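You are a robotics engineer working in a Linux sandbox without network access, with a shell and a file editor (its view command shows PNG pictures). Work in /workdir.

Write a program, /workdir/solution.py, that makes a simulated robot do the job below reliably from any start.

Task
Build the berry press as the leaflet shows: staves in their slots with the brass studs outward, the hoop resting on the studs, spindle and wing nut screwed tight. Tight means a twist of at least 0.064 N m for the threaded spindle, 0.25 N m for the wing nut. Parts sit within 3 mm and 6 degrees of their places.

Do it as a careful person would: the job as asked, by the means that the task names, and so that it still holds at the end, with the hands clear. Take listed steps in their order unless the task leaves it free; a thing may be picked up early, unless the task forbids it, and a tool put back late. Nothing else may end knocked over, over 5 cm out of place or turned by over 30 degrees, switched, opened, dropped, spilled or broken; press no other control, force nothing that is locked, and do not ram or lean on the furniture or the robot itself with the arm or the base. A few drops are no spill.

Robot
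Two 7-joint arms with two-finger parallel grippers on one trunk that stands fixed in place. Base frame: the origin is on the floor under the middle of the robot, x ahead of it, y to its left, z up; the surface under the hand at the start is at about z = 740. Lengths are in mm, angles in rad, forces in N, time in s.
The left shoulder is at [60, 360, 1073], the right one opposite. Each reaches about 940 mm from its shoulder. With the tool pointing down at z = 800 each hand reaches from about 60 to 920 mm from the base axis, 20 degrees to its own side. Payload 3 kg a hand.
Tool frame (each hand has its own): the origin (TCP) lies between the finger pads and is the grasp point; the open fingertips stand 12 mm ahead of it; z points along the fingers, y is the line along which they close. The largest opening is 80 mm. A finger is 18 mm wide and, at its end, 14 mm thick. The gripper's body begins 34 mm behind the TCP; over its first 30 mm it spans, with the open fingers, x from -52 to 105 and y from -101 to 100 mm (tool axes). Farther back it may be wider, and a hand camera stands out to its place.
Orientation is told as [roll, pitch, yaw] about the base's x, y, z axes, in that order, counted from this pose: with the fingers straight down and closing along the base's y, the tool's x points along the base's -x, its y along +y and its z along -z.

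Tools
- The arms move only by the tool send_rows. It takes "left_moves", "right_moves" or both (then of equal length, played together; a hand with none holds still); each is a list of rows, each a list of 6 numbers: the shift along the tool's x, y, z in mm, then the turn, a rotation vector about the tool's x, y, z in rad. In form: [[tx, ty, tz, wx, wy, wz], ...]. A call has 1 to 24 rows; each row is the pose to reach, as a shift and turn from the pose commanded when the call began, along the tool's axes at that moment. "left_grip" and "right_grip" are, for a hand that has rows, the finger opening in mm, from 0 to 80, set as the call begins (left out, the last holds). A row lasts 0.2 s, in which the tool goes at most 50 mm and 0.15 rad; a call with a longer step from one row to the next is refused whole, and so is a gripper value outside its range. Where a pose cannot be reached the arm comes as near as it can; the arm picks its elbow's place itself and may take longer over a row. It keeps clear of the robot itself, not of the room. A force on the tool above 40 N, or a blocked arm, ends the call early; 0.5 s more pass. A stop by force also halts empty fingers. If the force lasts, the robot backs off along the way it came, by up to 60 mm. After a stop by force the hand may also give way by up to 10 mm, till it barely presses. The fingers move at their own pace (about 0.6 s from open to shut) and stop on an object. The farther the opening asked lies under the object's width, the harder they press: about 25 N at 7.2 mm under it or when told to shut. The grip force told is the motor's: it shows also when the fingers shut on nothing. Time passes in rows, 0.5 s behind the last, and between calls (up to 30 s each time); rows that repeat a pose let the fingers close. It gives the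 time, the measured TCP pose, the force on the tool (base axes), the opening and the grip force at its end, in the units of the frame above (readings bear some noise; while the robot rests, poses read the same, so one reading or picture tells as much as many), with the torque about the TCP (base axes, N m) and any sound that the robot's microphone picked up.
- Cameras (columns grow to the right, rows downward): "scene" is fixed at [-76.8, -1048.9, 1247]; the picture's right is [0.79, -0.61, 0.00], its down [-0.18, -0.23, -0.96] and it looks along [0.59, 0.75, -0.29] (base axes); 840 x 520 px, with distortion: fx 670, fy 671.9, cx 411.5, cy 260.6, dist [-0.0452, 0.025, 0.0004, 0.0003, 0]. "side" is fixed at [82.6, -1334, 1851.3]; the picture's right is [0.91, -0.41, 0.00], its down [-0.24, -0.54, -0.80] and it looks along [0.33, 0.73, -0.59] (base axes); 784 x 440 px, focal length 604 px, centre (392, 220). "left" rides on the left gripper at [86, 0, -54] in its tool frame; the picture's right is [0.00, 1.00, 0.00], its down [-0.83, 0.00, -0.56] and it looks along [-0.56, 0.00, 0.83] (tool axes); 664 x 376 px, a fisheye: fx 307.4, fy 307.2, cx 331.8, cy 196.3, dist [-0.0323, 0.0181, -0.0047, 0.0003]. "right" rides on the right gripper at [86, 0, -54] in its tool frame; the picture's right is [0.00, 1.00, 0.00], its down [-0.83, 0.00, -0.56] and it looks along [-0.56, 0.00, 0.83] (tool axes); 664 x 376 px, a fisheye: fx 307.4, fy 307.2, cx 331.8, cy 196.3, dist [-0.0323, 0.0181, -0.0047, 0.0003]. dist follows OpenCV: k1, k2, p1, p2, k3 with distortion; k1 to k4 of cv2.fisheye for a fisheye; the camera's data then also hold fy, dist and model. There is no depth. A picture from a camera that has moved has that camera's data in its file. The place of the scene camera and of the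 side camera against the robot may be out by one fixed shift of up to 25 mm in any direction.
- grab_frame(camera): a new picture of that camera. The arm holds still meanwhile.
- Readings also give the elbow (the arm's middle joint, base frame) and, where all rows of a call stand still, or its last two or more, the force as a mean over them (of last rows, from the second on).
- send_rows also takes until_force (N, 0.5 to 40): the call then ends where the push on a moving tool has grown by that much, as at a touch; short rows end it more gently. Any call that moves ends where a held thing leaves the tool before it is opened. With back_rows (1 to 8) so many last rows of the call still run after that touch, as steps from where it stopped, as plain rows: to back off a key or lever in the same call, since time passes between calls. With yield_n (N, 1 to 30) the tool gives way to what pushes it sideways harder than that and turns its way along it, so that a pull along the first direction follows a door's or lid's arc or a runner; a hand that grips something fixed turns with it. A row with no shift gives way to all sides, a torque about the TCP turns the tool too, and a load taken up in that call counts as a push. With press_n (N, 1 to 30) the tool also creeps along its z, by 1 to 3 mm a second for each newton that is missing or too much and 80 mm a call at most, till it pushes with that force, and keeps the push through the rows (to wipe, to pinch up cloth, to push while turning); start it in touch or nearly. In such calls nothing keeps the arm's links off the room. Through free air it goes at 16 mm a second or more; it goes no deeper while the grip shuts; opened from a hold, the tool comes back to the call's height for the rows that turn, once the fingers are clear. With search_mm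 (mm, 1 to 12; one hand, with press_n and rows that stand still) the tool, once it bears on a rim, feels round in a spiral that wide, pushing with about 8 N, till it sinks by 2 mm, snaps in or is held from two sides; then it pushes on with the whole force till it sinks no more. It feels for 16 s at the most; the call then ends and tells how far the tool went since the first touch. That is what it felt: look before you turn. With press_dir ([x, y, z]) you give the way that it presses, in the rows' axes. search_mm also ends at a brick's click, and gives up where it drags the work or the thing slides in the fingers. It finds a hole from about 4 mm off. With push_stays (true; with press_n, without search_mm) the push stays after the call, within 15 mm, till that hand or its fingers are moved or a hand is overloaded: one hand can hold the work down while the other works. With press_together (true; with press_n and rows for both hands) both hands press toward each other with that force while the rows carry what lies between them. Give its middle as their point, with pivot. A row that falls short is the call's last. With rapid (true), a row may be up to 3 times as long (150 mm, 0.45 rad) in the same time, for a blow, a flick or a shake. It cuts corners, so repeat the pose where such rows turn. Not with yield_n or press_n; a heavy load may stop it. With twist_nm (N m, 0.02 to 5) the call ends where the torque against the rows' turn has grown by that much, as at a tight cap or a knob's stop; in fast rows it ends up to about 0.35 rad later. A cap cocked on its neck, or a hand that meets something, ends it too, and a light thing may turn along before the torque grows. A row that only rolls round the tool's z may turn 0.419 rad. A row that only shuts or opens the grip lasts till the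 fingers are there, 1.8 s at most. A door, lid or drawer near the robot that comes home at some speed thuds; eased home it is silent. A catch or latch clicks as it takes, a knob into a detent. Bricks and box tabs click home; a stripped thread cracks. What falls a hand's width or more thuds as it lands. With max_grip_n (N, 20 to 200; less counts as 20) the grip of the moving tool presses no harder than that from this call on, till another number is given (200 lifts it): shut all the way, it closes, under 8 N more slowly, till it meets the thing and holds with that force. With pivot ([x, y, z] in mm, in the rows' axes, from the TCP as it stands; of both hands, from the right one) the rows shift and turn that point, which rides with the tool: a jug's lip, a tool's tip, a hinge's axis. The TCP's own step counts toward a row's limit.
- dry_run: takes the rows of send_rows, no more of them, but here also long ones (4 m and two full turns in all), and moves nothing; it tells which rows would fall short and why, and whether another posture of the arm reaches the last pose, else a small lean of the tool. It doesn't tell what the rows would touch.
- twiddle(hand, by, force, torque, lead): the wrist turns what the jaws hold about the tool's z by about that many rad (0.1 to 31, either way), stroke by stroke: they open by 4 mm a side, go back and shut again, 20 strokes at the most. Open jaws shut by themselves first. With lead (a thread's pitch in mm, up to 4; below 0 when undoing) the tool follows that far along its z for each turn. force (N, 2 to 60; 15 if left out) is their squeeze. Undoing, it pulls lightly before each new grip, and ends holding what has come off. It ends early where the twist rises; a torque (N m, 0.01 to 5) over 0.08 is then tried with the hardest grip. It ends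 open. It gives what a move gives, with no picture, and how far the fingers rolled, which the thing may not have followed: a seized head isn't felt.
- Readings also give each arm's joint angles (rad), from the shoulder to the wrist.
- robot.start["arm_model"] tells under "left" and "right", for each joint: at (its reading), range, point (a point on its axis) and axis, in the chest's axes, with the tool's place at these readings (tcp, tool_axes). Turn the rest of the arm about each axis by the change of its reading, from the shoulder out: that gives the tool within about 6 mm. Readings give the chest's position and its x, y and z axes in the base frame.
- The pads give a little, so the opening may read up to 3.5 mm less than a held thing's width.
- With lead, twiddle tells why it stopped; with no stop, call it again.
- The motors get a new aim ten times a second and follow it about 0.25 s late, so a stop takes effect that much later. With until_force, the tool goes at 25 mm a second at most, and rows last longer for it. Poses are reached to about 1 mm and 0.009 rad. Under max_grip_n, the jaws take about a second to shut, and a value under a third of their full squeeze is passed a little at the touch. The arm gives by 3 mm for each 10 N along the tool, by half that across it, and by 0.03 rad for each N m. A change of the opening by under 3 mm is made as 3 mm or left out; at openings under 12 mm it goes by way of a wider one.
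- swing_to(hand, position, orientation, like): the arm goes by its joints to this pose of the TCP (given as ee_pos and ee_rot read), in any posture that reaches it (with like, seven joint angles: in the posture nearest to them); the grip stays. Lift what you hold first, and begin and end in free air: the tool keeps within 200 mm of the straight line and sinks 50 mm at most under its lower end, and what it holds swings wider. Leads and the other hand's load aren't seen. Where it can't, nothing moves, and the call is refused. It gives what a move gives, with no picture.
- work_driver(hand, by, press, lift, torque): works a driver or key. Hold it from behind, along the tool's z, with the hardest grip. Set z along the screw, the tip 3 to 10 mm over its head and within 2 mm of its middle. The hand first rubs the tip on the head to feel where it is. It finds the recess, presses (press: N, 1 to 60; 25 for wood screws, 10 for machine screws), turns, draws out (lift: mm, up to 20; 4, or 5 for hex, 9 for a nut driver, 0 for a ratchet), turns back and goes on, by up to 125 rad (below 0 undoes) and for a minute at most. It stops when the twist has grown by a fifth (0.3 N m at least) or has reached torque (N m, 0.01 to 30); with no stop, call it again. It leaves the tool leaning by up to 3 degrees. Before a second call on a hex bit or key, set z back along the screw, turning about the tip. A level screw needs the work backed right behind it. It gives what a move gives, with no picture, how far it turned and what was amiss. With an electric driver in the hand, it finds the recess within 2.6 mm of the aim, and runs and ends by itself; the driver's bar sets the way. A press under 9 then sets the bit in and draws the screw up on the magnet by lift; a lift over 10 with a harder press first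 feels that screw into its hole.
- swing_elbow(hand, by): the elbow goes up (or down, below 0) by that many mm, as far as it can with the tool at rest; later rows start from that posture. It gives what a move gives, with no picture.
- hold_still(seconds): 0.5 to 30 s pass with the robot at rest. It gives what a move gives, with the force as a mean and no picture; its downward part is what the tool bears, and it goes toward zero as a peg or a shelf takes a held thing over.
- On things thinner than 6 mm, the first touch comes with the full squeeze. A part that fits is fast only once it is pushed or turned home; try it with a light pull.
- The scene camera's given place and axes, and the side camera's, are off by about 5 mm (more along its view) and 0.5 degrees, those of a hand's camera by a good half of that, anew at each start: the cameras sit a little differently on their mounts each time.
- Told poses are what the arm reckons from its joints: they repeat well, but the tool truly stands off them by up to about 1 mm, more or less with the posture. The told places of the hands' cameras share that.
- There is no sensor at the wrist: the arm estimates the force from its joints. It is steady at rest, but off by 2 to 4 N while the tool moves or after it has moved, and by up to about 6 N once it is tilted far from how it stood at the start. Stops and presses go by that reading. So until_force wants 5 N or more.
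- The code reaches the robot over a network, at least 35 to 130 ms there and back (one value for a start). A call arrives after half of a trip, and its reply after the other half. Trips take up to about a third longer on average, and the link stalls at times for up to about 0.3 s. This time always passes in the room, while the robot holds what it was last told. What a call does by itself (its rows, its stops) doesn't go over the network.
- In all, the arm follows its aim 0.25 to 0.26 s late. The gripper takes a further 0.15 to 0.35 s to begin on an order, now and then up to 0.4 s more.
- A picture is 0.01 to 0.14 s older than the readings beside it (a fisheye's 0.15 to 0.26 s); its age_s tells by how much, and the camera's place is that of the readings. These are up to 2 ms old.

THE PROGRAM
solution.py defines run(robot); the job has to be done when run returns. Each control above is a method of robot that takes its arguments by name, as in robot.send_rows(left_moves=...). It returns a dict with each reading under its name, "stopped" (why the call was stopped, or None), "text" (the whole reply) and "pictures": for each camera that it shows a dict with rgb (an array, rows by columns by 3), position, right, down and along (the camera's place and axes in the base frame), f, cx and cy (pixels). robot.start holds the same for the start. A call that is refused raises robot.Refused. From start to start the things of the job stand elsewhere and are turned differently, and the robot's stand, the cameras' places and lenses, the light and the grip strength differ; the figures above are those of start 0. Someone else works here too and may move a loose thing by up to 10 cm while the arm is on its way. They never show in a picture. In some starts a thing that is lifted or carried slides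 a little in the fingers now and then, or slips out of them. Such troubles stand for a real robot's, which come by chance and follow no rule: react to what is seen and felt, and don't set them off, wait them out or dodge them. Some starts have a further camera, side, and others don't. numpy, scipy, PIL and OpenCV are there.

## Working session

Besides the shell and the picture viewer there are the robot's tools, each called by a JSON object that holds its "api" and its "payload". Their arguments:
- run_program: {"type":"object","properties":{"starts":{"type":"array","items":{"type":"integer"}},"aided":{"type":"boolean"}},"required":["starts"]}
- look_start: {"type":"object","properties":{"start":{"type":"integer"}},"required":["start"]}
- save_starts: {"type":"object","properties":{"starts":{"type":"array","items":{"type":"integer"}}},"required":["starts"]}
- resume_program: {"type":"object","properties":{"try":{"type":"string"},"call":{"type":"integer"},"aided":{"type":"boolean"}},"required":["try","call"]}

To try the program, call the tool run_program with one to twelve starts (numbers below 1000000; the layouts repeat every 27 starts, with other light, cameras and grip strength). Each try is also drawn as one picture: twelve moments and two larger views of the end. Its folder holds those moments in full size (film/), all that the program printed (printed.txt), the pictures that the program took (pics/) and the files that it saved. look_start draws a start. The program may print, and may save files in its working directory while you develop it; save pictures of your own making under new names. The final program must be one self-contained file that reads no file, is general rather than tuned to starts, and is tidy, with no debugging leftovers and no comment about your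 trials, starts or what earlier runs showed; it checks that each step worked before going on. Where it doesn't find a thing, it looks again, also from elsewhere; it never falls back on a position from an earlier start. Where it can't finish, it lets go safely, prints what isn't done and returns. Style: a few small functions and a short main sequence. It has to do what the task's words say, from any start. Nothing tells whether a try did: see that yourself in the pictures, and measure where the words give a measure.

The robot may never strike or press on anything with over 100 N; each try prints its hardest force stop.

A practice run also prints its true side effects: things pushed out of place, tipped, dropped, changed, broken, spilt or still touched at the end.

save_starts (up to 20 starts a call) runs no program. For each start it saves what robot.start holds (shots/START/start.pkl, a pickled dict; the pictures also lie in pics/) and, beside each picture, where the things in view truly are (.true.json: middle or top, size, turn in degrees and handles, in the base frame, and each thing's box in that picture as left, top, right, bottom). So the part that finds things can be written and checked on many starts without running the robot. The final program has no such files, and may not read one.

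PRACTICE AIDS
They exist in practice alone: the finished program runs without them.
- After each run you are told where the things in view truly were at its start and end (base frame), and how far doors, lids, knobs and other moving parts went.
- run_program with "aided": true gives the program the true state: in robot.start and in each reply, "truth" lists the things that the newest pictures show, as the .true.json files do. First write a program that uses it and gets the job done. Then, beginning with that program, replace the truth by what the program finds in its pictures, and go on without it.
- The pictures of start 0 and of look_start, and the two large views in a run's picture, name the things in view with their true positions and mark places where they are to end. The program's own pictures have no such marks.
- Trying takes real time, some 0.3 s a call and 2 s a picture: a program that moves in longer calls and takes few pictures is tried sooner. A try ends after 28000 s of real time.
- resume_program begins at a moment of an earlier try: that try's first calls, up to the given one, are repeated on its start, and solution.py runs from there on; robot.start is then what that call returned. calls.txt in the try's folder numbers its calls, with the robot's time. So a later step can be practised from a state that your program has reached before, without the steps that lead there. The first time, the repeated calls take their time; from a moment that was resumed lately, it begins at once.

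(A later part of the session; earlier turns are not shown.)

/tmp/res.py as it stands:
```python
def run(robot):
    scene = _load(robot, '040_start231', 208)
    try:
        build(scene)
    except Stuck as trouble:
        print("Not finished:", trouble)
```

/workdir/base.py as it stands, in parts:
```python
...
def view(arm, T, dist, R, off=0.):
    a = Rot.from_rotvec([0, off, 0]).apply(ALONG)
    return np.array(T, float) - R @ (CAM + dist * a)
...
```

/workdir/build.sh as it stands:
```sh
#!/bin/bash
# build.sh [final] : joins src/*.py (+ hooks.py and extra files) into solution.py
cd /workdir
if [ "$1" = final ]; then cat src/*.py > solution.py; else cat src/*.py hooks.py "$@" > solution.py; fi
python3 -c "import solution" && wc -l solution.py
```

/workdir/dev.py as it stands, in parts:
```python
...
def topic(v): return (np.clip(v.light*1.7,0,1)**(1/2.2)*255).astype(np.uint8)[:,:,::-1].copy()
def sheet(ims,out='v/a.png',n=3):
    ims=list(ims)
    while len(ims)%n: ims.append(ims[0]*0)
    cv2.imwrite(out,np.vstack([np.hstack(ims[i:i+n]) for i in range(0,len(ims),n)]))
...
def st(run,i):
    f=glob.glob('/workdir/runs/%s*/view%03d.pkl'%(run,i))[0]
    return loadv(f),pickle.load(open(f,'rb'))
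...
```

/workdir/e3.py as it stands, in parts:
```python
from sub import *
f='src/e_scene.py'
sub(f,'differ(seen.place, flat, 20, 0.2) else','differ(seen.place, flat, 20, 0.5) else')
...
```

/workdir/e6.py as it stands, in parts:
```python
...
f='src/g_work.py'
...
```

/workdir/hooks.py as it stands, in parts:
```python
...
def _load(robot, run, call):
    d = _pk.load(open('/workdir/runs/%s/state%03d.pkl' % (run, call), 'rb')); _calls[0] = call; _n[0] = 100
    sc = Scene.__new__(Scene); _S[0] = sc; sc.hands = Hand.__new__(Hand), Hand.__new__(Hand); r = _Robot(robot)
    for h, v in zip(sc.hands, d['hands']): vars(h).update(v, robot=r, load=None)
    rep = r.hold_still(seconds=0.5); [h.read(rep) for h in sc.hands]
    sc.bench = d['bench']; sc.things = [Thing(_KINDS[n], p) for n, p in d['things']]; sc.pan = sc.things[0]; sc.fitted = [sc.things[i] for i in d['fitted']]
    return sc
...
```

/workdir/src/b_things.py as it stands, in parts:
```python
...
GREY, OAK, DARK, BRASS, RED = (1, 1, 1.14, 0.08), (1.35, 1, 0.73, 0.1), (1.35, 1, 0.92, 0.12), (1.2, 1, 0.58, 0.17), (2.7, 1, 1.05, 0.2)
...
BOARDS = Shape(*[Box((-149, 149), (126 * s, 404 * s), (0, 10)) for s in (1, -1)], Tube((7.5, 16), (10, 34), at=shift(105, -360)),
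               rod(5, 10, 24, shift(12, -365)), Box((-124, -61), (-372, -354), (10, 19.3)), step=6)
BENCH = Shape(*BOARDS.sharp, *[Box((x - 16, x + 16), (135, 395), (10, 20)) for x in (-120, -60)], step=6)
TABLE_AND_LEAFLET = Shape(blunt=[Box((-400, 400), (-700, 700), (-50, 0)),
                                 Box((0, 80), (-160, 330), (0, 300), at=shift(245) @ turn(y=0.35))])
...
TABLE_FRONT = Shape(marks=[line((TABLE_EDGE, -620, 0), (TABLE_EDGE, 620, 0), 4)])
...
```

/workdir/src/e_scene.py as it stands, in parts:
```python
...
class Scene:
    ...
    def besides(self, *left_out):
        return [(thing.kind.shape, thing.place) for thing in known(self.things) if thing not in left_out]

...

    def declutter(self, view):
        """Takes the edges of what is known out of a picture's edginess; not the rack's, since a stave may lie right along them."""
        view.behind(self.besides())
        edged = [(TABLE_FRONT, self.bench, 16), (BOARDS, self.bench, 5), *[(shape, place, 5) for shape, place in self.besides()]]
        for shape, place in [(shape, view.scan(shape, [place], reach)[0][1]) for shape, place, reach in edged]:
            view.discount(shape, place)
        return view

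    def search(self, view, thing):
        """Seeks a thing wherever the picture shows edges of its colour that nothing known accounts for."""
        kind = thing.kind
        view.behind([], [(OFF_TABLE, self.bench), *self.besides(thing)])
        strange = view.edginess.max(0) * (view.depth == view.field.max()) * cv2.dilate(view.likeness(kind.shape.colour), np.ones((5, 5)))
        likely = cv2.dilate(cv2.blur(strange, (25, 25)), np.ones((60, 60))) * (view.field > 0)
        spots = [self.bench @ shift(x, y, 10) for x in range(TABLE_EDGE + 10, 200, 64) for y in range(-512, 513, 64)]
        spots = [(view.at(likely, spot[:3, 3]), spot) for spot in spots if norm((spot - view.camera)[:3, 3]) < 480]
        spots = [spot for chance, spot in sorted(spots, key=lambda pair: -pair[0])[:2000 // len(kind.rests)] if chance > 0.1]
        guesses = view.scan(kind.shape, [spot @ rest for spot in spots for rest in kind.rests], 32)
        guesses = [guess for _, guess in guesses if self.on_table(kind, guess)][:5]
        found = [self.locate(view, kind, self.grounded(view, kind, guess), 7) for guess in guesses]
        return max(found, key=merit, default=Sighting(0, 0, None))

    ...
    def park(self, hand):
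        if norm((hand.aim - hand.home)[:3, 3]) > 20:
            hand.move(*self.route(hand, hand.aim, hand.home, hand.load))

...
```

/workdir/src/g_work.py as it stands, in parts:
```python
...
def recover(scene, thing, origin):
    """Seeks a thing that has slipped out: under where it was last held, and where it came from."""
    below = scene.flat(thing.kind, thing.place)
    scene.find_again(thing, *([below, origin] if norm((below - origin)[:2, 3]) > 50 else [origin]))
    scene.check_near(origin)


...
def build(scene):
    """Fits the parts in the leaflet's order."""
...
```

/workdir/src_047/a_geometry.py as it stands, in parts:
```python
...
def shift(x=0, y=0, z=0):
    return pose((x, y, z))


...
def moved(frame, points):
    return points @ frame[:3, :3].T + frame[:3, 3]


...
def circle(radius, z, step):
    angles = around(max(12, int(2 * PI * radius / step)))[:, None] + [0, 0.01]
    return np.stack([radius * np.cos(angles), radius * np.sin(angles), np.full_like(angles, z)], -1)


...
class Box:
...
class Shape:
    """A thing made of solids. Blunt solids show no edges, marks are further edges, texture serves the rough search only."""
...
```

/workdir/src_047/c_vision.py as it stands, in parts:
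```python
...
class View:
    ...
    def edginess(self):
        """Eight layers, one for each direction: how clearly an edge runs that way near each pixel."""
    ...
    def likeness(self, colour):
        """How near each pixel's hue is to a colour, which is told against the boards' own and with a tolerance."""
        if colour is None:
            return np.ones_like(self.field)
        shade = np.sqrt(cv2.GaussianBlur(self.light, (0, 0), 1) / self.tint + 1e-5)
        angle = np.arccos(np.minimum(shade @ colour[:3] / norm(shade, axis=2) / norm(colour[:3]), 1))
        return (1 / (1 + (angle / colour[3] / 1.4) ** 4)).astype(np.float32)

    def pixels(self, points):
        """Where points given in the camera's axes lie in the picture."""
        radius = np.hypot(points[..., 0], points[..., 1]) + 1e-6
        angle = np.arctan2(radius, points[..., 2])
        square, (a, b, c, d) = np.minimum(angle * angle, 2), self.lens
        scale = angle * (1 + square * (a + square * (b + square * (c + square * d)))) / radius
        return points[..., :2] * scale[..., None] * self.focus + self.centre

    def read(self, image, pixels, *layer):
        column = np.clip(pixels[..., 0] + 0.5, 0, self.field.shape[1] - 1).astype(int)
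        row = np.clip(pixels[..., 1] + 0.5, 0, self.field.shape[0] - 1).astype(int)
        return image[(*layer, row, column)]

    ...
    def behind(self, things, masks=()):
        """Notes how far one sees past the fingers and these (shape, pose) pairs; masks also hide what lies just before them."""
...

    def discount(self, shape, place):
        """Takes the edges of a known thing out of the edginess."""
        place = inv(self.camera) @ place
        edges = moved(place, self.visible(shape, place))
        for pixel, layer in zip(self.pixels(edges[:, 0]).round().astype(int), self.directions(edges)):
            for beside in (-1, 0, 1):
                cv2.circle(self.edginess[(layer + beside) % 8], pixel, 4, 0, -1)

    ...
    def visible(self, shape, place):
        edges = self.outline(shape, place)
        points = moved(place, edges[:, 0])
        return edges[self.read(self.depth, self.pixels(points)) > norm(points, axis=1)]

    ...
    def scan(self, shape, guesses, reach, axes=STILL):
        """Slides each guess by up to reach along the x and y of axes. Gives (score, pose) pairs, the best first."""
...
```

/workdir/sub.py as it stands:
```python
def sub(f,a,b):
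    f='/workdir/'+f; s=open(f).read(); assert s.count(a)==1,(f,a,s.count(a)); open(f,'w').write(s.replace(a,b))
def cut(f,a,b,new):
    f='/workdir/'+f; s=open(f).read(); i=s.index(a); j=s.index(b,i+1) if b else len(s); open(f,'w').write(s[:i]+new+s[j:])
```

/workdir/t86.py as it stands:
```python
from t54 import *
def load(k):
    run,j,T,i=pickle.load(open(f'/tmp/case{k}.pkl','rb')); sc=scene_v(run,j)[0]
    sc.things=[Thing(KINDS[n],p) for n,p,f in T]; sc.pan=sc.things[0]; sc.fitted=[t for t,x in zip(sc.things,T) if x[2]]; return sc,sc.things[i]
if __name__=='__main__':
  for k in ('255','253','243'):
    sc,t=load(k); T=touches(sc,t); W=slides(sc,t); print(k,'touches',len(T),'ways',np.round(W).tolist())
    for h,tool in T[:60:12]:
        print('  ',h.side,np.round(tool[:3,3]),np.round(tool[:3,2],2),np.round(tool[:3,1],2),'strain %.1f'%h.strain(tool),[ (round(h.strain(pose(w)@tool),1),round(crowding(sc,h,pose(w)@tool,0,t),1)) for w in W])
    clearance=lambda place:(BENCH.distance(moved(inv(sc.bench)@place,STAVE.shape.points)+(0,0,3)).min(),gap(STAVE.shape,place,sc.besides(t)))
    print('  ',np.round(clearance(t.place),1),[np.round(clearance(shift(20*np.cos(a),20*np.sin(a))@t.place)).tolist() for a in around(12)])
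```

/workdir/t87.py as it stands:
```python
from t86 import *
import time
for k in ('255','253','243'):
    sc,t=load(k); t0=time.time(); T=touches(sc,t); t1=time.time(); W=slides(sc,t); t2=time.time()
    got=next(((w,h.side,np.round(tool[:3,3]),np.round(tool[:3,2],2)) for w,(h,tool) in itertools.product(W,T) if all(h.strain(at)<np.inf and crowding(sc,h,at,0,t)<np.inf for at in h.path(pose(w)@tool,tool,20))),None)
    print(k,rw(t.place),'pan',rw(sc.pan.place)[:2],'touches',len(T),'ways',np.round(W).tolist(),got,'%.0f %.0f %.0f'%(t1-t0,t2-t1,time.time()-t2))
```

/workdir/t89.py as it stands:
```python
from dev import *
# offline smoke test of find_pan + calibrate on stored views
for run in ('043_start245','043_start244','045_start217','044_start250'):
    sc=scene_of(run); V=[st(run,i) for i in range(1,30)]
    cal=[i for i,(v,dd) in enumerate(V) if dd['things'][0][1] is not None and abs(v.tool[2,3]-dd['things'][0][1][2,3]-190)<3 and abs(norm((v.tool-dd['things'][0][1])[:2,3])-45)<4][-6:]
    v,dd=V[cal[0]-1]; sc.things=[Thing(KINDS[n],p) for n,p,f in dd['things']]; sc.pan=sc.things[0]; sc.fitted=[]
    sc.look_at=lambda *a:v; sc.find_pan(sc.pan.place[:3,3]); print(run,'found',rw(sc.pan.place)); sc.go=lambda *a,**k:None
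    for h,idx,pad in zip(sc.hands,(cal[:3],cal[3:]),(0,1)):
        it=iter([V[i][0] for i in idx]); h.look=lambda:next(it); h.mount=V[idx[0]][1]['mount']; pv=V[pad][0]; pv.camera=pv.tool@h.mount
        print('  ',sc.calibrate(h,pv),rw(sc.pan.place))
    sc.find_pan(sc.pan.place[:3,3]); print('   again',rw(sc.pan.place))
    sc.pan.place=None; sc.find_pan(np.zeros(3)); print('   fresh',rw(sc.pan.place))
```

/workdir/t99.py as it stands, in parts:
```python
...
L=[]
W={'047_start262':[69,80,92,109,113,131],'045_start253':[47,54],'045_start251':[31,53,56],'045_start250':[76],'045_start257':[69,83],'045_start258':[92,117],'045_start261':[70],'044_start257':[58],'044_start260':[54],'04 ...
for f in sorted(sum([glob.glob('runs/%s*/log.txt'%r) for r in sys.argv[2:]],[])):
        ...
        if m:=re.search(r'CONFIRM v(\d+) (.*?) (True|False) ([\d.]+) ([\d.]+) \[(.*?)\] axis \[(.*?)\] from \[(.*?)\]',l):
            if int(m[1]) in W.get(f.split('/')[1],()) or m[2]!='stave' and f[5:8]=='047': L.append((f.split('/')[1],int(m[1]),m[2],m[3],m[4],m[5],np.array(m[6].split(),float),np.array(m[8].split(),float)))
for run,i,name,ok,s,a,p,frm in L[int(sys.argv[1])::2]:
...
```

```bash
sleep 575; cat /tmp/a.txt /tmp/b.txt | sort; pgrep -f t99 | wc -l
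```

```text
043_223 v126 stave was F 0.51/0.54 now F [687. 256. 801.] | 0.29/0.50 0.32/0.48 0.28/0.59 
043_223 v52 stave was F 0.30/0.39 now T [712. 283. 758.] | 0.31/0.66 0.31/0.66 0.31/0.67 (array([624., 305., 783.]), np.float64(0.36))
043_223 v59 stave was T 0.35/0.63 now T [688. 248. 801.] | 0.53/0.68 0.56/0.72 0.55/0.77 (array([689., 270., 811.]), np.float64(0.87))
043_246 v26 stave was F 0.55/0.62 now T [685. 438. 745.] | 0.55/0.62 0.55/0.62 0.55/0.62 (array([685., 438., 745.]), np.float64(0.11))
043_246 v41 stave was F 0.43/0.44 now F [548. 180. 753.] |  
044_257 v58 stave was F 0.23/0.43 now T [581. 235. 820.] | 0.28/0.68 0.32/0.68 0.32/0.68 (array([617., 245., 764.]), np.float64(0.07))
044_260 v54 stave was T 0.33/0.73 now T [688. 280. 777.] | 0.32/0.62 0.29/0.72 0.32/0.64 (array([687., 280., 778.]), np.float64(-0.68))
045_218 v90 stave was F 0.42/0.57 now T [666. 414. 748.] | 0.61/0.74 0.61/0.69 0.61/0.74 (array([659., 403., 755.]), np.float64(0.22))
045_250 v76 stave was F 0.40/0.51 now F [546. 412. 755.] |  
045_251 v31 stave was F 0.43/0.51 now T [ 550. -140.  742.] | 0.38/0.69 0.41/0.71 0.42/0.71 (array([ 620., -119.,  800.]), np.float64(0.19))
045_251 v53 stave was F 0.32/0.55 now T [591. -24. 752.] | 0.32/0.58 0.32/0.54 0.37/0.72 (array([ 622., -119.,  800.]), np.float64(0.22))
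045_251 v56 stave was F 0.25/0.38 now F [591. 234. 745.] | 0.20/0.55 
045_252 v61 stave was T 0.30/0.69 now T [668.   2. 793.] | 0.33/0.53 0.29/0.69 0.29/0.70 (array([668.,   2., 793.]), np.float64(0.01))
045_252 v84 stave was T 0.49/0.61 now T [558.  74. 758.] | 0.54/0.66 0.53/0.67 0.54/0.66 (array([561.,  74., 758.]), np.float64(-0.21))
045_253 v47 stave was F 0.28/0.70 now T [692.  85. 754.] | 0.25/0.78 (array([691.,  77., 755.]), np.float64(-0.03))
045_253 v54 stave was T 0.37/0.70 now T [692.  85. 755.] | 0.35/0.71 0.32/0.74 0.34/0.75 (array([690.,  77., 756.]), np.float64(-0.03))
045_254 v57 stave was T 0.34/0.60 now T [649. -86. 794.] | 0.31/0.61 0.29/0.66 0.33/0.71 (array([647., -73., 794.]), np.float64(-0.05))
045_255 v73 stave was T 0.34/0.69 now T [745. -31. 749.] | 0.33/0.72 0.34/0.69 0.34/0.68 (array([745., -31., 749.]), np.float64(0.01))
045_257 v69 stave was F 0.28/0.40 now F [545. 271. 751.] | 0.13/0.59 0.15/0.61 0.24/0.51 
045_257 v83 stave was F 0.22/0.41 now T [594. 173. 747.] | 0.32/0.73 0.32/0.73 0.33/0.73 (array([617., 244., 764.]), np.float64(-0.03))
045_258 v117 stave was F 0.11/0.51 now F [622. 103. 745.] | 0.18/0.57 0.23/0.62 0.23/0.62 
045_258 v92 stave was F 0.40/0.41 now F [547. 272. 743.] | 0.16/0.76 0.17/0.72 0.22/0.56 
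045_261 v70 stave was F 0.38/0.52 now F [551. 228. 748.] | 0.27/0.49 0.28/0.49 0.25/0.54 
047_262 v10 spring was T 0.55/0.75 now T [ 763. -108.  779.] | 0.54/0.75 0.56/0.76 0.56/0.76 (array([ 763., -108.,  779.]), np.float64(1.0))
047_262 v109 stave was F 0.32/0.47 now F [496. 336. 841.] | 0.57/0.76 0.59/0.74 0.59/0.77 
047_262 v113 stave was F 0.44/0.44 now T [549. 312. 775.] | 0.58/0.65 0.61/0.67 0.61/0.66 (array([635., 230., 778.]), np.float64(0.09))
047_262 v131 stave was F 0.34/0.39 now F [940. 129. 747.] |  
047_262 v69 stave was T 0.51/0.77 now T [604. 404. 801.] | 0.57/0.77 0.57/0.77 0.57/0.77 (array([604., 404., 801.]), np.float64(1.0))
047_262 v7 strain was T 0.63/0.69 now T [ 917. -140.  758.] | 0.63/0.68 0.63/0.68 0.63/0.68 (array([ 917., -140.,  758.]), np.float64(0.99))
047_262 v80 stave was T 0.49/0.75 now T [605. 339. 802.] | 0.57/0.75 0.57/0.75 0.57/0.75 (array([605., 339., 802.]), np.float64(0.95))
047_262 v92 stave was F 0.51/0.45 now T [548. 374. 764.] | 0.65/0.65 0.57/0.78 0.63/0.74 (array([640., 233., 755.]), np.float64(-0.03))
047_268 v100 spacer was T 0.77/0.84 now T [ 734. -279.  759.] | 0.76/0.84 0.77/0.84 0.77/0.84 (array([ 734., -279.,  759.]), np.float64(1.0))
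047_268 v23 strain was T 0.73/0.84 now T [ 827. -287.  761.] | 0.73/0.84 0.73/0.84 0.73/0.84 (array([ 827., -287.,  761.]), np.float64(1.0))
047_271 v93 pressu was T 0.74/0.85 now T [ 659. -177.  765.] | 0.74/0.84 0.73/0.85 0.74/0.85 (array([ 659., -177.,  765.]), np.float64(1.0))
047_272 v12 hoop was T 0.65/0.50 now T [802. 265. 757.] | 0.65/0.50 0.65/0.50 0.65/0.50 (array([802., 265., 757.]), np.float64(1.0))
047_272 v7 spring was T 0.40/0.54 now T [ 736. -446.  751.] | 0.40/0.52 0.40/0.54 0.40/0.54 (array([ 736., -445.,  751.]), np.float64(0.0))
047_274 v9 hoop was T 0.67/0.51 now T [835. 313. 756.] | 0.68/0.51 0.68/0.51 0.68/0.51 (array([835., 313., 756.]), np.float64(1.0))
047_274 v97 spacer was T 0.76/0.86 now T [ 790. -133.  757.] | 0.76/0.85 0.76/0.86 0.76/0.86 (array([ 790., -133.,  757.]), np.float64(1.0))
047_275 v115 stave was F 0.31/0.38 now F [783. 327. 741.] |  
047_277 v13 spring was T 0.42/0.55 now T [ 673. -494.  749.] | 0.38/0.42 0.41/0.52 0.41/0.54 (array([ 673., -492.,  750.]), np.float64(0.0))
047_277 v7 strain was T 0.60/0.62 now T [ 919. -243.  757.] | 0.61/0.57 0.61/0.60 0.61/0.62 (array([ 919., -243.,  757.]), np.float64(0.98))
047_279 v7 spring was T 0.47/0.63 now T [ 739. -457.  779.] | 0.45/0.60 0.46/0.60 0.46/0.62 (array([ 739., -457.,  779.]), np.float64(1.0))
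1
```

```bash
cd /workdir; python3 - <<'E'
from dev import *
ims=[]
for run,i,c in (('043_start223',52,(624,305,783)),('043_start246',26,(685,438,745)),('044_start257',58,(617,245,764)),('045_start218',90,(659,403,755)),('045_start251',31,(620,-119,800)),('045_start257',83,(617,244,764)),('043_start223',126,(687,256,801)),('045_start258',117,(701,63,750))):
    v,d=st(run,i); u=v.pixels(moved(inv(v.camera),np.array(c,float))); im=topic(v); M=np.array([[-2,0,200+2*u[0]],[0,-2,200+2*u[1]]])
    im=cv2.warpAffine(im,M,(400,400),flags=cv2.INTER_CUBIC); cv2.circle(im,(200,200),3,(0,255,0),-1); cv2.putText(im,f'{run[4:]} {i}',(4,16),0,.5,(0,255,255),1); ims.append(im)
sheet(ims,n=4)
E
cat /tmp/a.txt /tmp/b.txt | grep -E "275 v93|28[01] "
```

```text
047_275 v93 stave was T 0.31/0.57 now T [587. -58. 837.] | 0.22/0.53 0.23/0.55 0.22/0.55 (array([587., -58., 837.]), np.float64(0.92))
```

View /workdir/v/a.png

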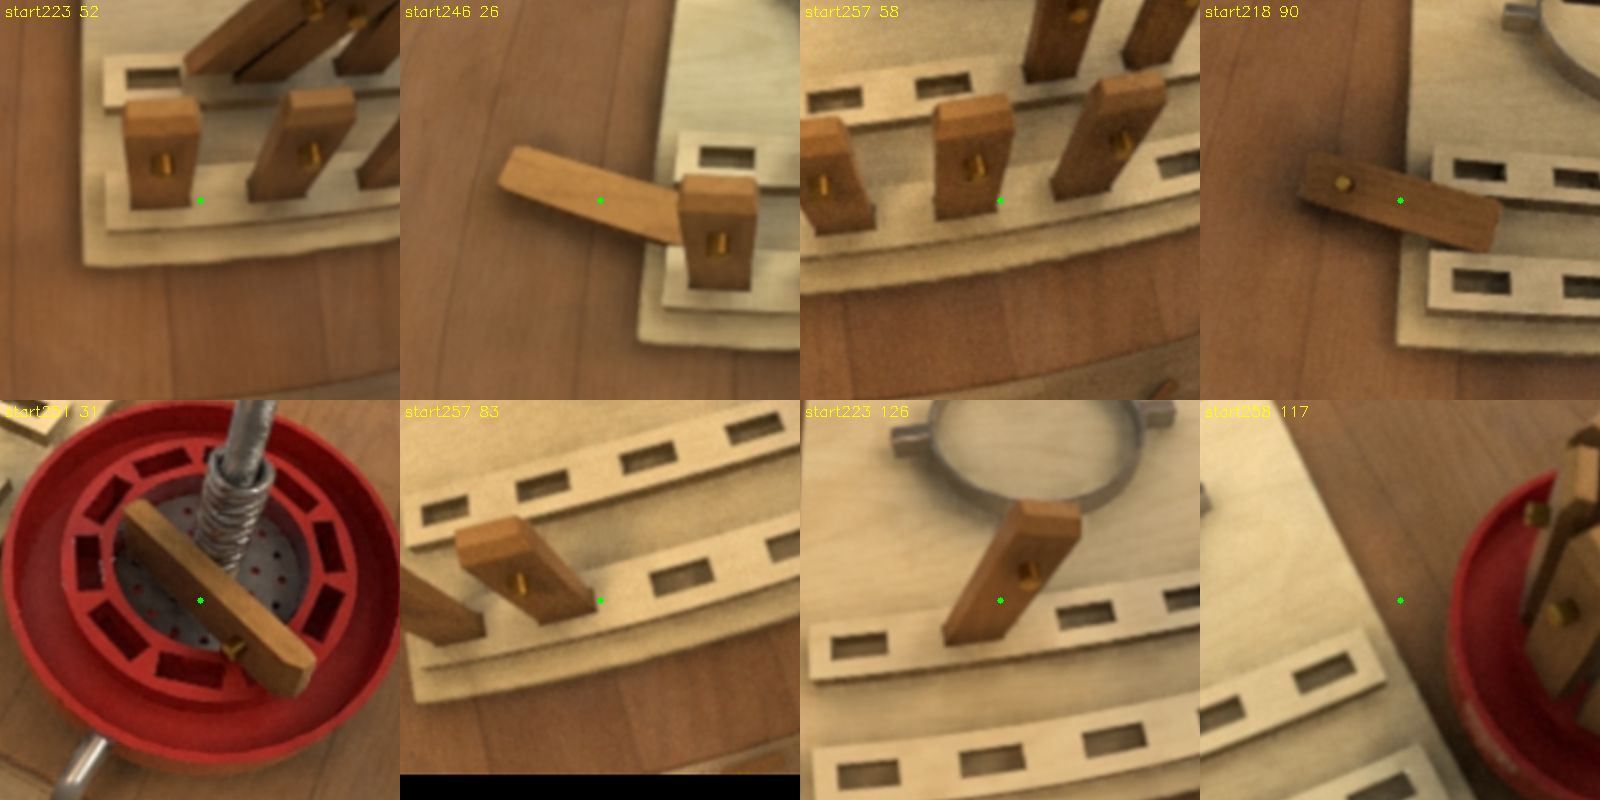

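```bash
cd /workdir; python3 - <<'E'
from sub import *
sub('src/b_things.py','''BENCH = Shape(*BOARDS.sharp, *[Box((x - 16, x + 16), (135, 395), (10, 20)) for x in (-120, -60)], step=6)
''','''RAILS = Shape(*[Box((x - 16, x + 16), (135, 395), (10, 20)) for x in (-120, -60)], step=6)
BENCH = Shape(*BOARDS.sharp, *RAILS.sharp, step=6)
''')
sub('src/c_vision.py','''    def discount(self, shape, place):
        """Takes the edges of a known thing out of the edginess."""
        place = inv(self.camera) @ place
        edges = moved(place, self.visible(shape, place))
''','''    def discount(self, shape, place, spared=None):
        """Takes the edges of a known thing out of the edginess, but not where they border on the spared colour."""
        place = inv(self.camera) @ place
        edges = moved(place, self.visible(shape, place))
        if spared:
            edges = edges[self.read(cv2.dilate(self.likeness(spared), np.ones((9, 9))), self.pixels(edges[:, 0])) < 0.7]
''')
cut('src/e_scene.py','    def declutter(','    def search(','''    def declutter(self, view):
        """Takes the edges of all that is known out of a picture's edginess. A fallen stave may share edges with the rack's rails."""
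        view.behind(self.besides())
        edged = [(TABLE_FRONT, self.bench), (BOARDS, self.bench), (RAILS, self.bench), *self.besides()]
        for shape, place in [(shape, view.scan(shape, [place], 16 if shape is TABLE_FRONT else 5)[0][1]) for shape, place in edged]:
            view.discount(shape, place, OAK if shape is RAILS else None)
        return view

''')
s=open('t99.py').read()
import re
s=re.sub(r"W=\{.*\}\n","W={'047_start262':[92,113],'045_start257':[69,83],'045_start258':[92],'044_start257':[58],'043_start223':[52,126],'043_start246':[26],'045_start218':[90]}\n",s).replace(" or m[2]!='stave' and f[5:8]=='047'","")
open('t100.py','w').write(s)
E
export OMP_NUM_THREADS=1; (nohup python3 t100.py 0 04 > /tmp/a.txt 2>&1 &); timeout 575 python3 t100.py 1 04 > /tmp/b.txt 2>&1; cat /tmp/a.txt /tmp/b.txt | sort
```

```text
047_277 v10 wing n was T 0.58/0.76 now T [ 608. -352.  763.] | 0.58/0.76 0.58/0.76 0.58/0.76 (array([ 608., -352.,  763.]), np.float64(1.0))
043_223 v126 stave was F 0.51/0.54 now T [687. 256. 801.] | 0.29/0.50 0.25/0.65 0.48/0.67 (array([696., 252., 806.]), np.float64(0.94))
043_223 v52 stave was F 0.30/0.39 now F [712. 283. 758.] | 0.26/0.48 0.28/0.48 
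043_246 v26 stave was F 0.55/0.62 now T [685. 438. 745.] | 0.55/0.62 0.55/0.62 0.55/0.62 (array([685., 438., 745.]), np.float64(0.11))
044_257 v58 stave was F 0.23/0.43 now F [581. 235. 820.] | 0.24/0.50 0.19/0.64 
045_218 v90 stave was F 0.42/0.57 now T [666. 414. 748.] | 0.61/0.74 0.61/0.69 0.61/0.74 (array([659., 403., 755.]), np.float64(0.22))
045_257 v69 stave was F 0.28/0.40 now F [545. 271. 751.] | 0.18/0.52 0.19/0.55 0.18/0.53 
045_257 v83 stave was F 0.22/0.41 now F [594. 173. 747.] | 0.10/0.60 0.16/0.61 0.22/0.47 
045_258 v92 stave was F 0.40/0.41 now F [547. 272. 743.] | 0.17/0.51 0.18/0.54 0.18/0.50 
047_277 v104 spacer was T 0.75/0.82 now T [ 800. -309.  758.] | 0.75/0.82 0.75/0.82 0.75/0.82 (array([ 800., -309.,  758.]), np.float64(1.0))
047_281 v7 spring was T 0.39/0.52 now T [ 675. -499.  751.] | 0.38/0.52 0.38/0.55 0.38/0.55 (array([ 679., -499.,  752.]), np.float64(0.0))
```

```bash
sleep 100; cat /tmp/a.txt /tmp/b.txt | tr -d '\000' | grep 047_262; pgrep -af "t99|t100"
```

```text
047_262 v92 stave was F 0.51/0.45 now T [548. 374. 764.] | 0.54/0.71 0.57/0.78 0.63/0.74 (array([640., 233., 755.]), np.float64(-0.03))
```

```bash
cd /workdir; ls *.py | grep -v '^t[0-9]' | tr '\n' ' '; grep -l "_load(" *.py; sed -n 182,192p runs/047_start262/log.txt | cut -c1-200; ls runs/047_start262/state4*; sed -n 478,492p runs/047_start262/calls.txt | cut -c1-140; cat res.py resume.py 2>/dev/null | head -40
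```

```text
base.py collect.py dev.py drop.py e1.py e2.py e3.py e4.py e5.py e6.py e7.py ends.py eng0.py force.py force2.py fv.py gt.py hooks.py mont.py probes.py refit.py show.py sm.py solution.py sub.py summ.py vis0.py zoom.py hooks.py
solution.py
[475 864s]   SET DOWN [ 712.3  357.1  750.1   -0.    -0.  -149. ]
[475 864s] plan stave left cost 6.2 at [611. 301. 750.] lean 0.20>0.20 wound 1.0>-0.4
[479 868s]   follow v91 stave True 0.70 [609.8 300.9 750.9] tilt 0 d [ 0.7 -0.1  0.5  0.   0.   1.5]
[482 873s]   took, opening 24.1 off [-0.   0.  -0.8  0.  -0.2  0. ]
[483 874s]   ! send l the held thing left the tool [606.8, 300.5, 980.7] [-0.4, 0.4, -0.7] 0.0  
[483 874s]   lowered True height 107.8
[484 875s]   LOST
[496 886s]   OTHER WAY ROUND v92 0.37>0.45
[496 886s]   CONFIRM v92 stave False 0.51 0.45 [548. 374. 764.] axis [ 0.14  0.81 -0.57] from [606. 301. 801.]
[496 886s] plan stave left cost 6.4 at [712. 357. 751.] lean 0.20>0.20 wound 1.6>-0.4
[500 920s]   follow v95 stave True 0.70 [711.5 358.  750.5] tilt 0 d [ 0.3 -1.1 -0.6 -0.   0.   0.1]
runs/047_start262/state409.pkl
runs/047_start262/state459.pkl
478 868.4 s hold_still
479 868.4 s grab_frame
480 869.7 s send_rows
481 871.6 s send_rows
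482 872.8 s send_rows
483 874.0 s send_rows
484 875.4 s send_rows
485 876.1 s send_rows
486 877.6 s send_rows
487 878.7 s hold_still
488 878.7 s grab_frame
489 879.9 s send_rows
490 881.3 s send_rows
491 882.3 s hold_still
492 882.4 s grab_frame
```

```bash
cd /workdir; cat > resume.py <<'E'

def run(robot):
    scene = _load(robot, '047_start262', 459); _calls[0] = 484
    d = _pk.load(open('/workdir/runs/047_start262/view092.pkl', 'rb')); before = _pk.load(open('/workdir/runs/047_start262/view091.pkl', 'rb'))
    for t, (n, p, f) in zip(scene.things, d['things']): t.place = p
    for h in scene.hands: h.aim = h.tool
    k = [t.place is None for t in scene.things].index(True); origin = before['things'][k][1]
    scene.things[k].place = shift(z=200) @ origin
    recover(scene, scene.things[k], origin)
    build(scene)
    for hand in scene.hands: scene.park(hand)
E
./build.sh resume.py
```

```text
1589 solution.py
```

{"api": "resume_program", "payload": {"try": "047_start262", "call": 484}}

```text
start 262: the program ran to its end; ended at 1571 s after 351 calls; force stops 0; side effects: none; picture: runs/048_start262/film.png
truly, at the start (base frame, mm): berry press pan middle [790.0, 34.0, 767.0], turned -90.0 degrees; oak stave middle [605.0, 404.0, 800.0], turned -89.0 degrees; oak stave middle [606.0, 352.0, 800.0], turned -89.0 degrees; oak stave middle [606.0, 300.0, 800.0], turned -89.0 degrees; oak stave middle [607.0, 248.0, 800.0], turned -89.0 degrees; oak stave middle [608.0, 196.0, 800.0], turned -89.0 degrees; oak stave middle [665.0, 405.0, 800.0], turned -89.0 degrees; oak stave middle [666.0, 353.0, 800.0], turned -89.0 degrees; oak stave middle [666.0, 301.0, 800.0], turned -89.0 degrees; oak stave middle [667.0, 249.0, 800.0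], turned -89.0 degrees; oak stave middle [668.0, 197.0, 800.0], turned -89.0 degrees; steel hoop middle [792.0, 304.0, 758.0], turned -89.0 degrees; strainer disc middle [917.0, -140.0, 757.0], turned -92.0 degrees; return spring middle [762.0, -108.0, 778.0], turned 93.0 degrees; pressure plate middle [581.0, -96.0, 764.0], turned 33.0 degrees; dark spacer middle [837.0, -244.0, 758.0], turned -89.0 degrees
truly, at the end (base frame, mm): berry press pan middle [621.0, 50.0, 767.0], turned -91.0 degrees; oak stave middle [669.0, 5.0, 824.0], turned 35.0 degrees; oak stave middle [637.0, 105.0, 824.0], turned 179.0 degrees; oak stave middle [585.0, 67.0, 824.0], turned -109.0 degrees; oak stave middle [690.0, 66.0, 824.0], turned 108.0 degrees; oak stave middle [636.0, -5.0, 824.0], turned -1.0 degrees; oak stave middle [584.0, 33.0, 824.0], turned -73.0 degrees; oak stave middle [689.0, 32.0, 824.0], turned 71.0 degrees; oak stave middle [670.0, 94.0, 824.0], turned 143.0 degrees; oak stave middle [605.0, 94.0, 824.0], turned -145.0 degrees; oak stave middle [604.0, 6.0, 824.0], turned -37.0 degrees; steel hoop middle [637.0, 50.0, 860.0], turned -90.0 degrees; strainer disc middle [637.0, 49.0, 785.0], turned -149.0 degrees; return spring middle [637.0, 50.0, 824.0], turned 67.0 degrees; pressure plate middle [636.0, 50.0, 867.0], turned 56.0 degrees; dark spacer middle [637.0, 50.0, 906.0], turned -49.0 degrees
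```

```bash
cd /workdir; head -60 runs/048_start262/log.txt | cut -c1-190
```

```text
[496 888s]   OTHER WAY ROUND v101 0.68>0.77
[496 888s]   OTHER WAY ROUND v101 0.68>0.77
[496 888s]   OTHER WAY ROUND v101 0.68>0.76
[496 888s]   OTHER WAY ROUND v101 0.71>0.77
[496 888s]   CONFIRM v101 stave True 0.62 0.77 [639. 233. 758.] axis [ 0.04 -1.    0.01] from [607. 301. 800.]
[500 921s]   follow v104 stave True 0.73 [641.1 282.6 755.9] tilt 87 d [ 2.   4.2  0.9  2.4 -0.8  0.1]
[500 921s] === stave (cpu 127 wall 1324)
[500 921s] plan stave left cost 6.4 at [712. 357. 751.] lean 0.20>0.20 wound 1.6>-0.4
[504 925s]   follow v105 stave True 0.74 [711.4 358.2 750.7] tilt 0 d [ 0.3 -1.4 -0.5  0.  -0.  -0.1]
[507 930s]   took, opening 24.1 off [-0.3  0.   0.4  0.  -0.2  0. ]
[511 937s]   hold v106 0.72/0.56/0.73 d [-0.6  0.  -0.6] [ 0.1 -0.6 -0. ]
[515 946s]   hold v107 0.74/0.62/0.63 d [-0.7 -0.1  0. ] [ 0.1 -0.3 -0. ]
[515 946s]   lowest 11.8 of 14.2
[521 955s]   steer miss [ 0.44 -0.22 -0.28] rot [ 0.   0.3 -0.1]
[524 957s]   hold v108 0.73/0.56/0.73 d [0.4 0.1 0.1] [-0.   0.4 -0. ]
[524 957s]   lowered True height 12.1
[528 962s]   INSPECT v109 True 0.81/0.87
[528 962s] === stave (cpu 130 wall 1396)
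[528 962s] plan stave NONE
[528 962s]   STOPOVERS 0 None cpu 0
[528 962s] plan stave NONE
[540 974s]   OTHER WAY ROUND v110 0.69>0.70
[540 974s]   OTHER WAY ROUND v110 0.69>0.70
[540 974s]   OTHER WAY ROUND v110 0.69>0.70
[540 974s]   OTHER WAY ROUND v110 0.69>0.69
[540 974s]   CONFIRM v110 stave True 0.62 0.69 [638. 234. 758.] axis [-0.05  1.   -0.  ] from [640. 232. 755.]
[540 974s] plan stave NONE
[540 974s]   STOPOVERS 0 None cpu 0
[540 974s] plan stave NONE
[540 974s]   PUSH ways 10 [[-30.0, 0.0, 19.0], [-26.0, -15.0, 19.0]] cpu 3
[543 1011s]   ! send l F touch [634.4, 238.3, 785.8] [-0.7, 0.7, -0.2] 0.0  
[557 1026s]   OTHER WAY ROUND v113 0.54>0.72
[557 1026s]   OTHER WAY ROUND v113 0.64>0.76
[557 1026s]   OTHER WAY ROUND v113 0.67>0.76
[557 1026s]   CONFIRM v113 stave True 0.58 0.76 [637. 234. 760.] axis [ 0.05 -1.    0.01] from [608. 234. 777.]
[557 1026s]   PUSHED True [637. 234. 760.]
[557 1026s] plan stave NONE
[557 1026s]   STOPOVERS 0 None cpu 0
[557 1026s] plan stave NONE
[557 1026s]   PUSH ways 15 [[0.0, 30.0, 2.0], [-15.0, 26.0, 12.0]] cpu 3
[560 1062s]   ! send l F touch [641.8, 229.2, 785.7] [-0.2, 0.4, -0.1] 0.0  
[574 1077s]   OTHER WAY ROUND v116 0.51>0.52
[574 1077s]   OTHER WAY ROUND v116 0.64>0.66
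[574 1077s]   OTHER WAY ROUND v116 0.64>0.66
[574 1077s]   OTHER WAY ROUND v116 0.64>0.66
[574 1077s]   CONFIRM v116 stave True 0.66 0.66 [638. 245. 759.] axis [ 0.01 -0.99  0.11] from [637. 264. 762.]
[574 1077s]   PUSHED True [638. 245. 759.]
[574 1077s] plan stave NONE
[574 1077s]   STOPOVERS 3 [ 712.3  357.1  750.1   -0.    -0.  -119. ] cpu 5
[574 1077s] plan stave left cost 16.4 at [638. 295. 757.] lean 0.26>1.20 wound -0.1>-1.3
[578 1112s]   follow v119 stave True 0.62/0.71 [638.6 290.7 754.6] tilt 83 d [ 3.   1.   3.8 -0.3 -0.3 -5. ]
[581 1117s]   took, opening 24.1 off [-0.5  0.   1.6  0.  -0.1  0. ]
[585 1124s]   hold v120 0.40/0.57/0.77 d [ 8.1  0.2 -2. ] [ 0.   1.9 -0. ]
[590 1130s]   SET DOWN [712.3 357.1 750.1   0.    0.  -89. ]
[590 1130s] plan stave left cost 9.3 at [714. 357. 751.] lean 0.22>0.20 wound 2.6>1.1
[595 1141s]   follow v121 stave True 0.83 [712.9 356.7 750.9] tilt 1 d [ 0.2 -0.7  0.4 -0.   0.   0.5]
[598 1145s]   took, opening 24.1 off [-0.3  0.   0.9 -0.   0.1  0. ]
[602 1152s]   hold v122 0.69/0.52/0.69 d [-0.   0.7 -0.1] [-0.3 -0.2  0. ]
[606 1161s]   hold v123 0.70/0.58/0.70 d [-0.5  0.1  0.2] [-0.  -0.3  0. ]
[606 1161s]   lowest 10.6 of 14.2
```

```bash
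cd /workdir; export OMP_NUM_THREADS=1; (timeout 500 python3 t87.py > /tmp/a.txt 2>&1 &); timeout 400 python3 t89.py 2>&1 | tail -8; sleep 30; tail -12 /tmp/a.txt | cut -c1-200; ./build.sh final; awk 'length>150' solution.py | wc -l; grep -n -i -E "trial|start [0-9]|debug|truth|pickle|open\(" solution.py; cp -r src src_049
```

```text
   True [614.9  54.3 739.9   0.    0.  -11.6]
   again [615.4  55.4 739.2   0.    0.  -11.5]
   fresh [615.4  55.4 739.2   0.    0.  168.5]
044_start250 found [638.5 -18.6 738.7   0.    0.  177.5]
   True [638.5 -16.4 739.6   0.    0.  177.8]
   True [638.2 -17.1 739.6   0.    0.  177.6]
   again [638.5 -18.6 738.7   0.    0.  177.5]
   fresh [638.5 -18.6 738.7   0.    0.  177.5]
1481 solution.py
0
```

```bash
cd /workdir; cat t89.py; sleep 120; cat /tmp/a.txt | cut -c1-200; pgrep -af t87; cat t87.py
```

```text
from dev import *
# offline smoke test of find_pan + calibrate on stored views
for run in ('043_start245','043_start244','045_start217','044_start250'):
    sc=scene_of(run); V=[st(run,i) for i in range(1,30)]
    cal=[i for i,(v,dd) in enumerate(V) if dd['things'][0][1] is not None and abs(v.tool[2,3]-dd['things'][0][1][2,3]-190)<3 and abs(norm((v.tool-dd['things'][0][1])[:2,3])-45)<4][-6:]
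    v,dd=V[cal[0]-1]; sc.things=[Thing(KINDS[n],p) for n,p,f in dd['things']]; sc.pan=sc.things[0]; sc.fitted=[]
    sc.look_at=lambda *a:v; sc.find_pan(sc.pan.place[:3,3]); print(run,'found',rw(sc.pan.place)); sc.go=lambda *a,**k:None
    for h,idx,pad in zip(sc.hands,(cal[:3],cal[3:]),(0,1)):
        it=iter([V[i][0] for i in idx]); h.look=lambda:next(it); h.mount=V[idx[0]][1]['mount']; pv=V[pad][0]; pv.camera=pv.tool@h.mount
        print('  ',sc.calibrate(h,pv),rw(sc.pan.place))
    sc.find_pan(sc.pan.place[:3,3]); print('   again',rw(sc.pan.place))
    sc.pan.place=None; sc.find_pan(np.zeros(3)); print('   fresh',rw(sc.pan.place))
255 [ 707.3  -64.9  745.1 -102.8  -40.6 -103.7] pan [627.   51.5] touches 170 ways [[90.0, 0.0, 1.0], [0.0, 130.0, 0.0], [65.0, 113.0, 0.0], [0.0, 90.0, 0.0], [113.0, 65.0, 1.0], [130.0, 0.0, 2.0], [6
253 [799.3  71.1 754.7 -69.  -65.8  57.4] pan [655.7  -1.3] touches 190 ways [[113.0, -65.0, 0.0], [78.0, -45.0, 0.0], [52.0, -30.0, 0.0], [26.0, -15.0, 0.0]] (array([ 77.942, -45.   ,   0.   ]), 'lef
243 [ 616.2    9.9  787.5   73.    70.5 -120.1] pan [623.1 -24. ] touches 432 ways [] None 38 0 0
from t86 import *
import time
for k in ('255','253','243'):
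    sc,t=load(k); t0=time.time(); T=touches(sc,t); t1=time.time(); W=slides(sc,t); t2=time.time()
    got=next(((w,h.side,np.round(tool[:3,3]),np.round(tool[:3,2],2)) for w,(h,tool) in itertools.product(W,T) if all(h.strain(at)<np.inf and crowding(sc,h,at,0,t)<np.inf for at in h.path(pose(w)@tool,tool,20))),None)
    print(k,rw(t.place),'pan',rw(sc.pan.place)[:2],'touches',len(T),'ways',np.round(W).tolist(),got,'%.0f %.0f %.0f'%(t1-t0,t2-t1,time.time()-t2))
```

```bash
cd /workdir; ./build.sh final; md5sum solution.py
```

```text
1481 solution.py
c1e02216a232631767b011f7d22b5c12  solution.py
```

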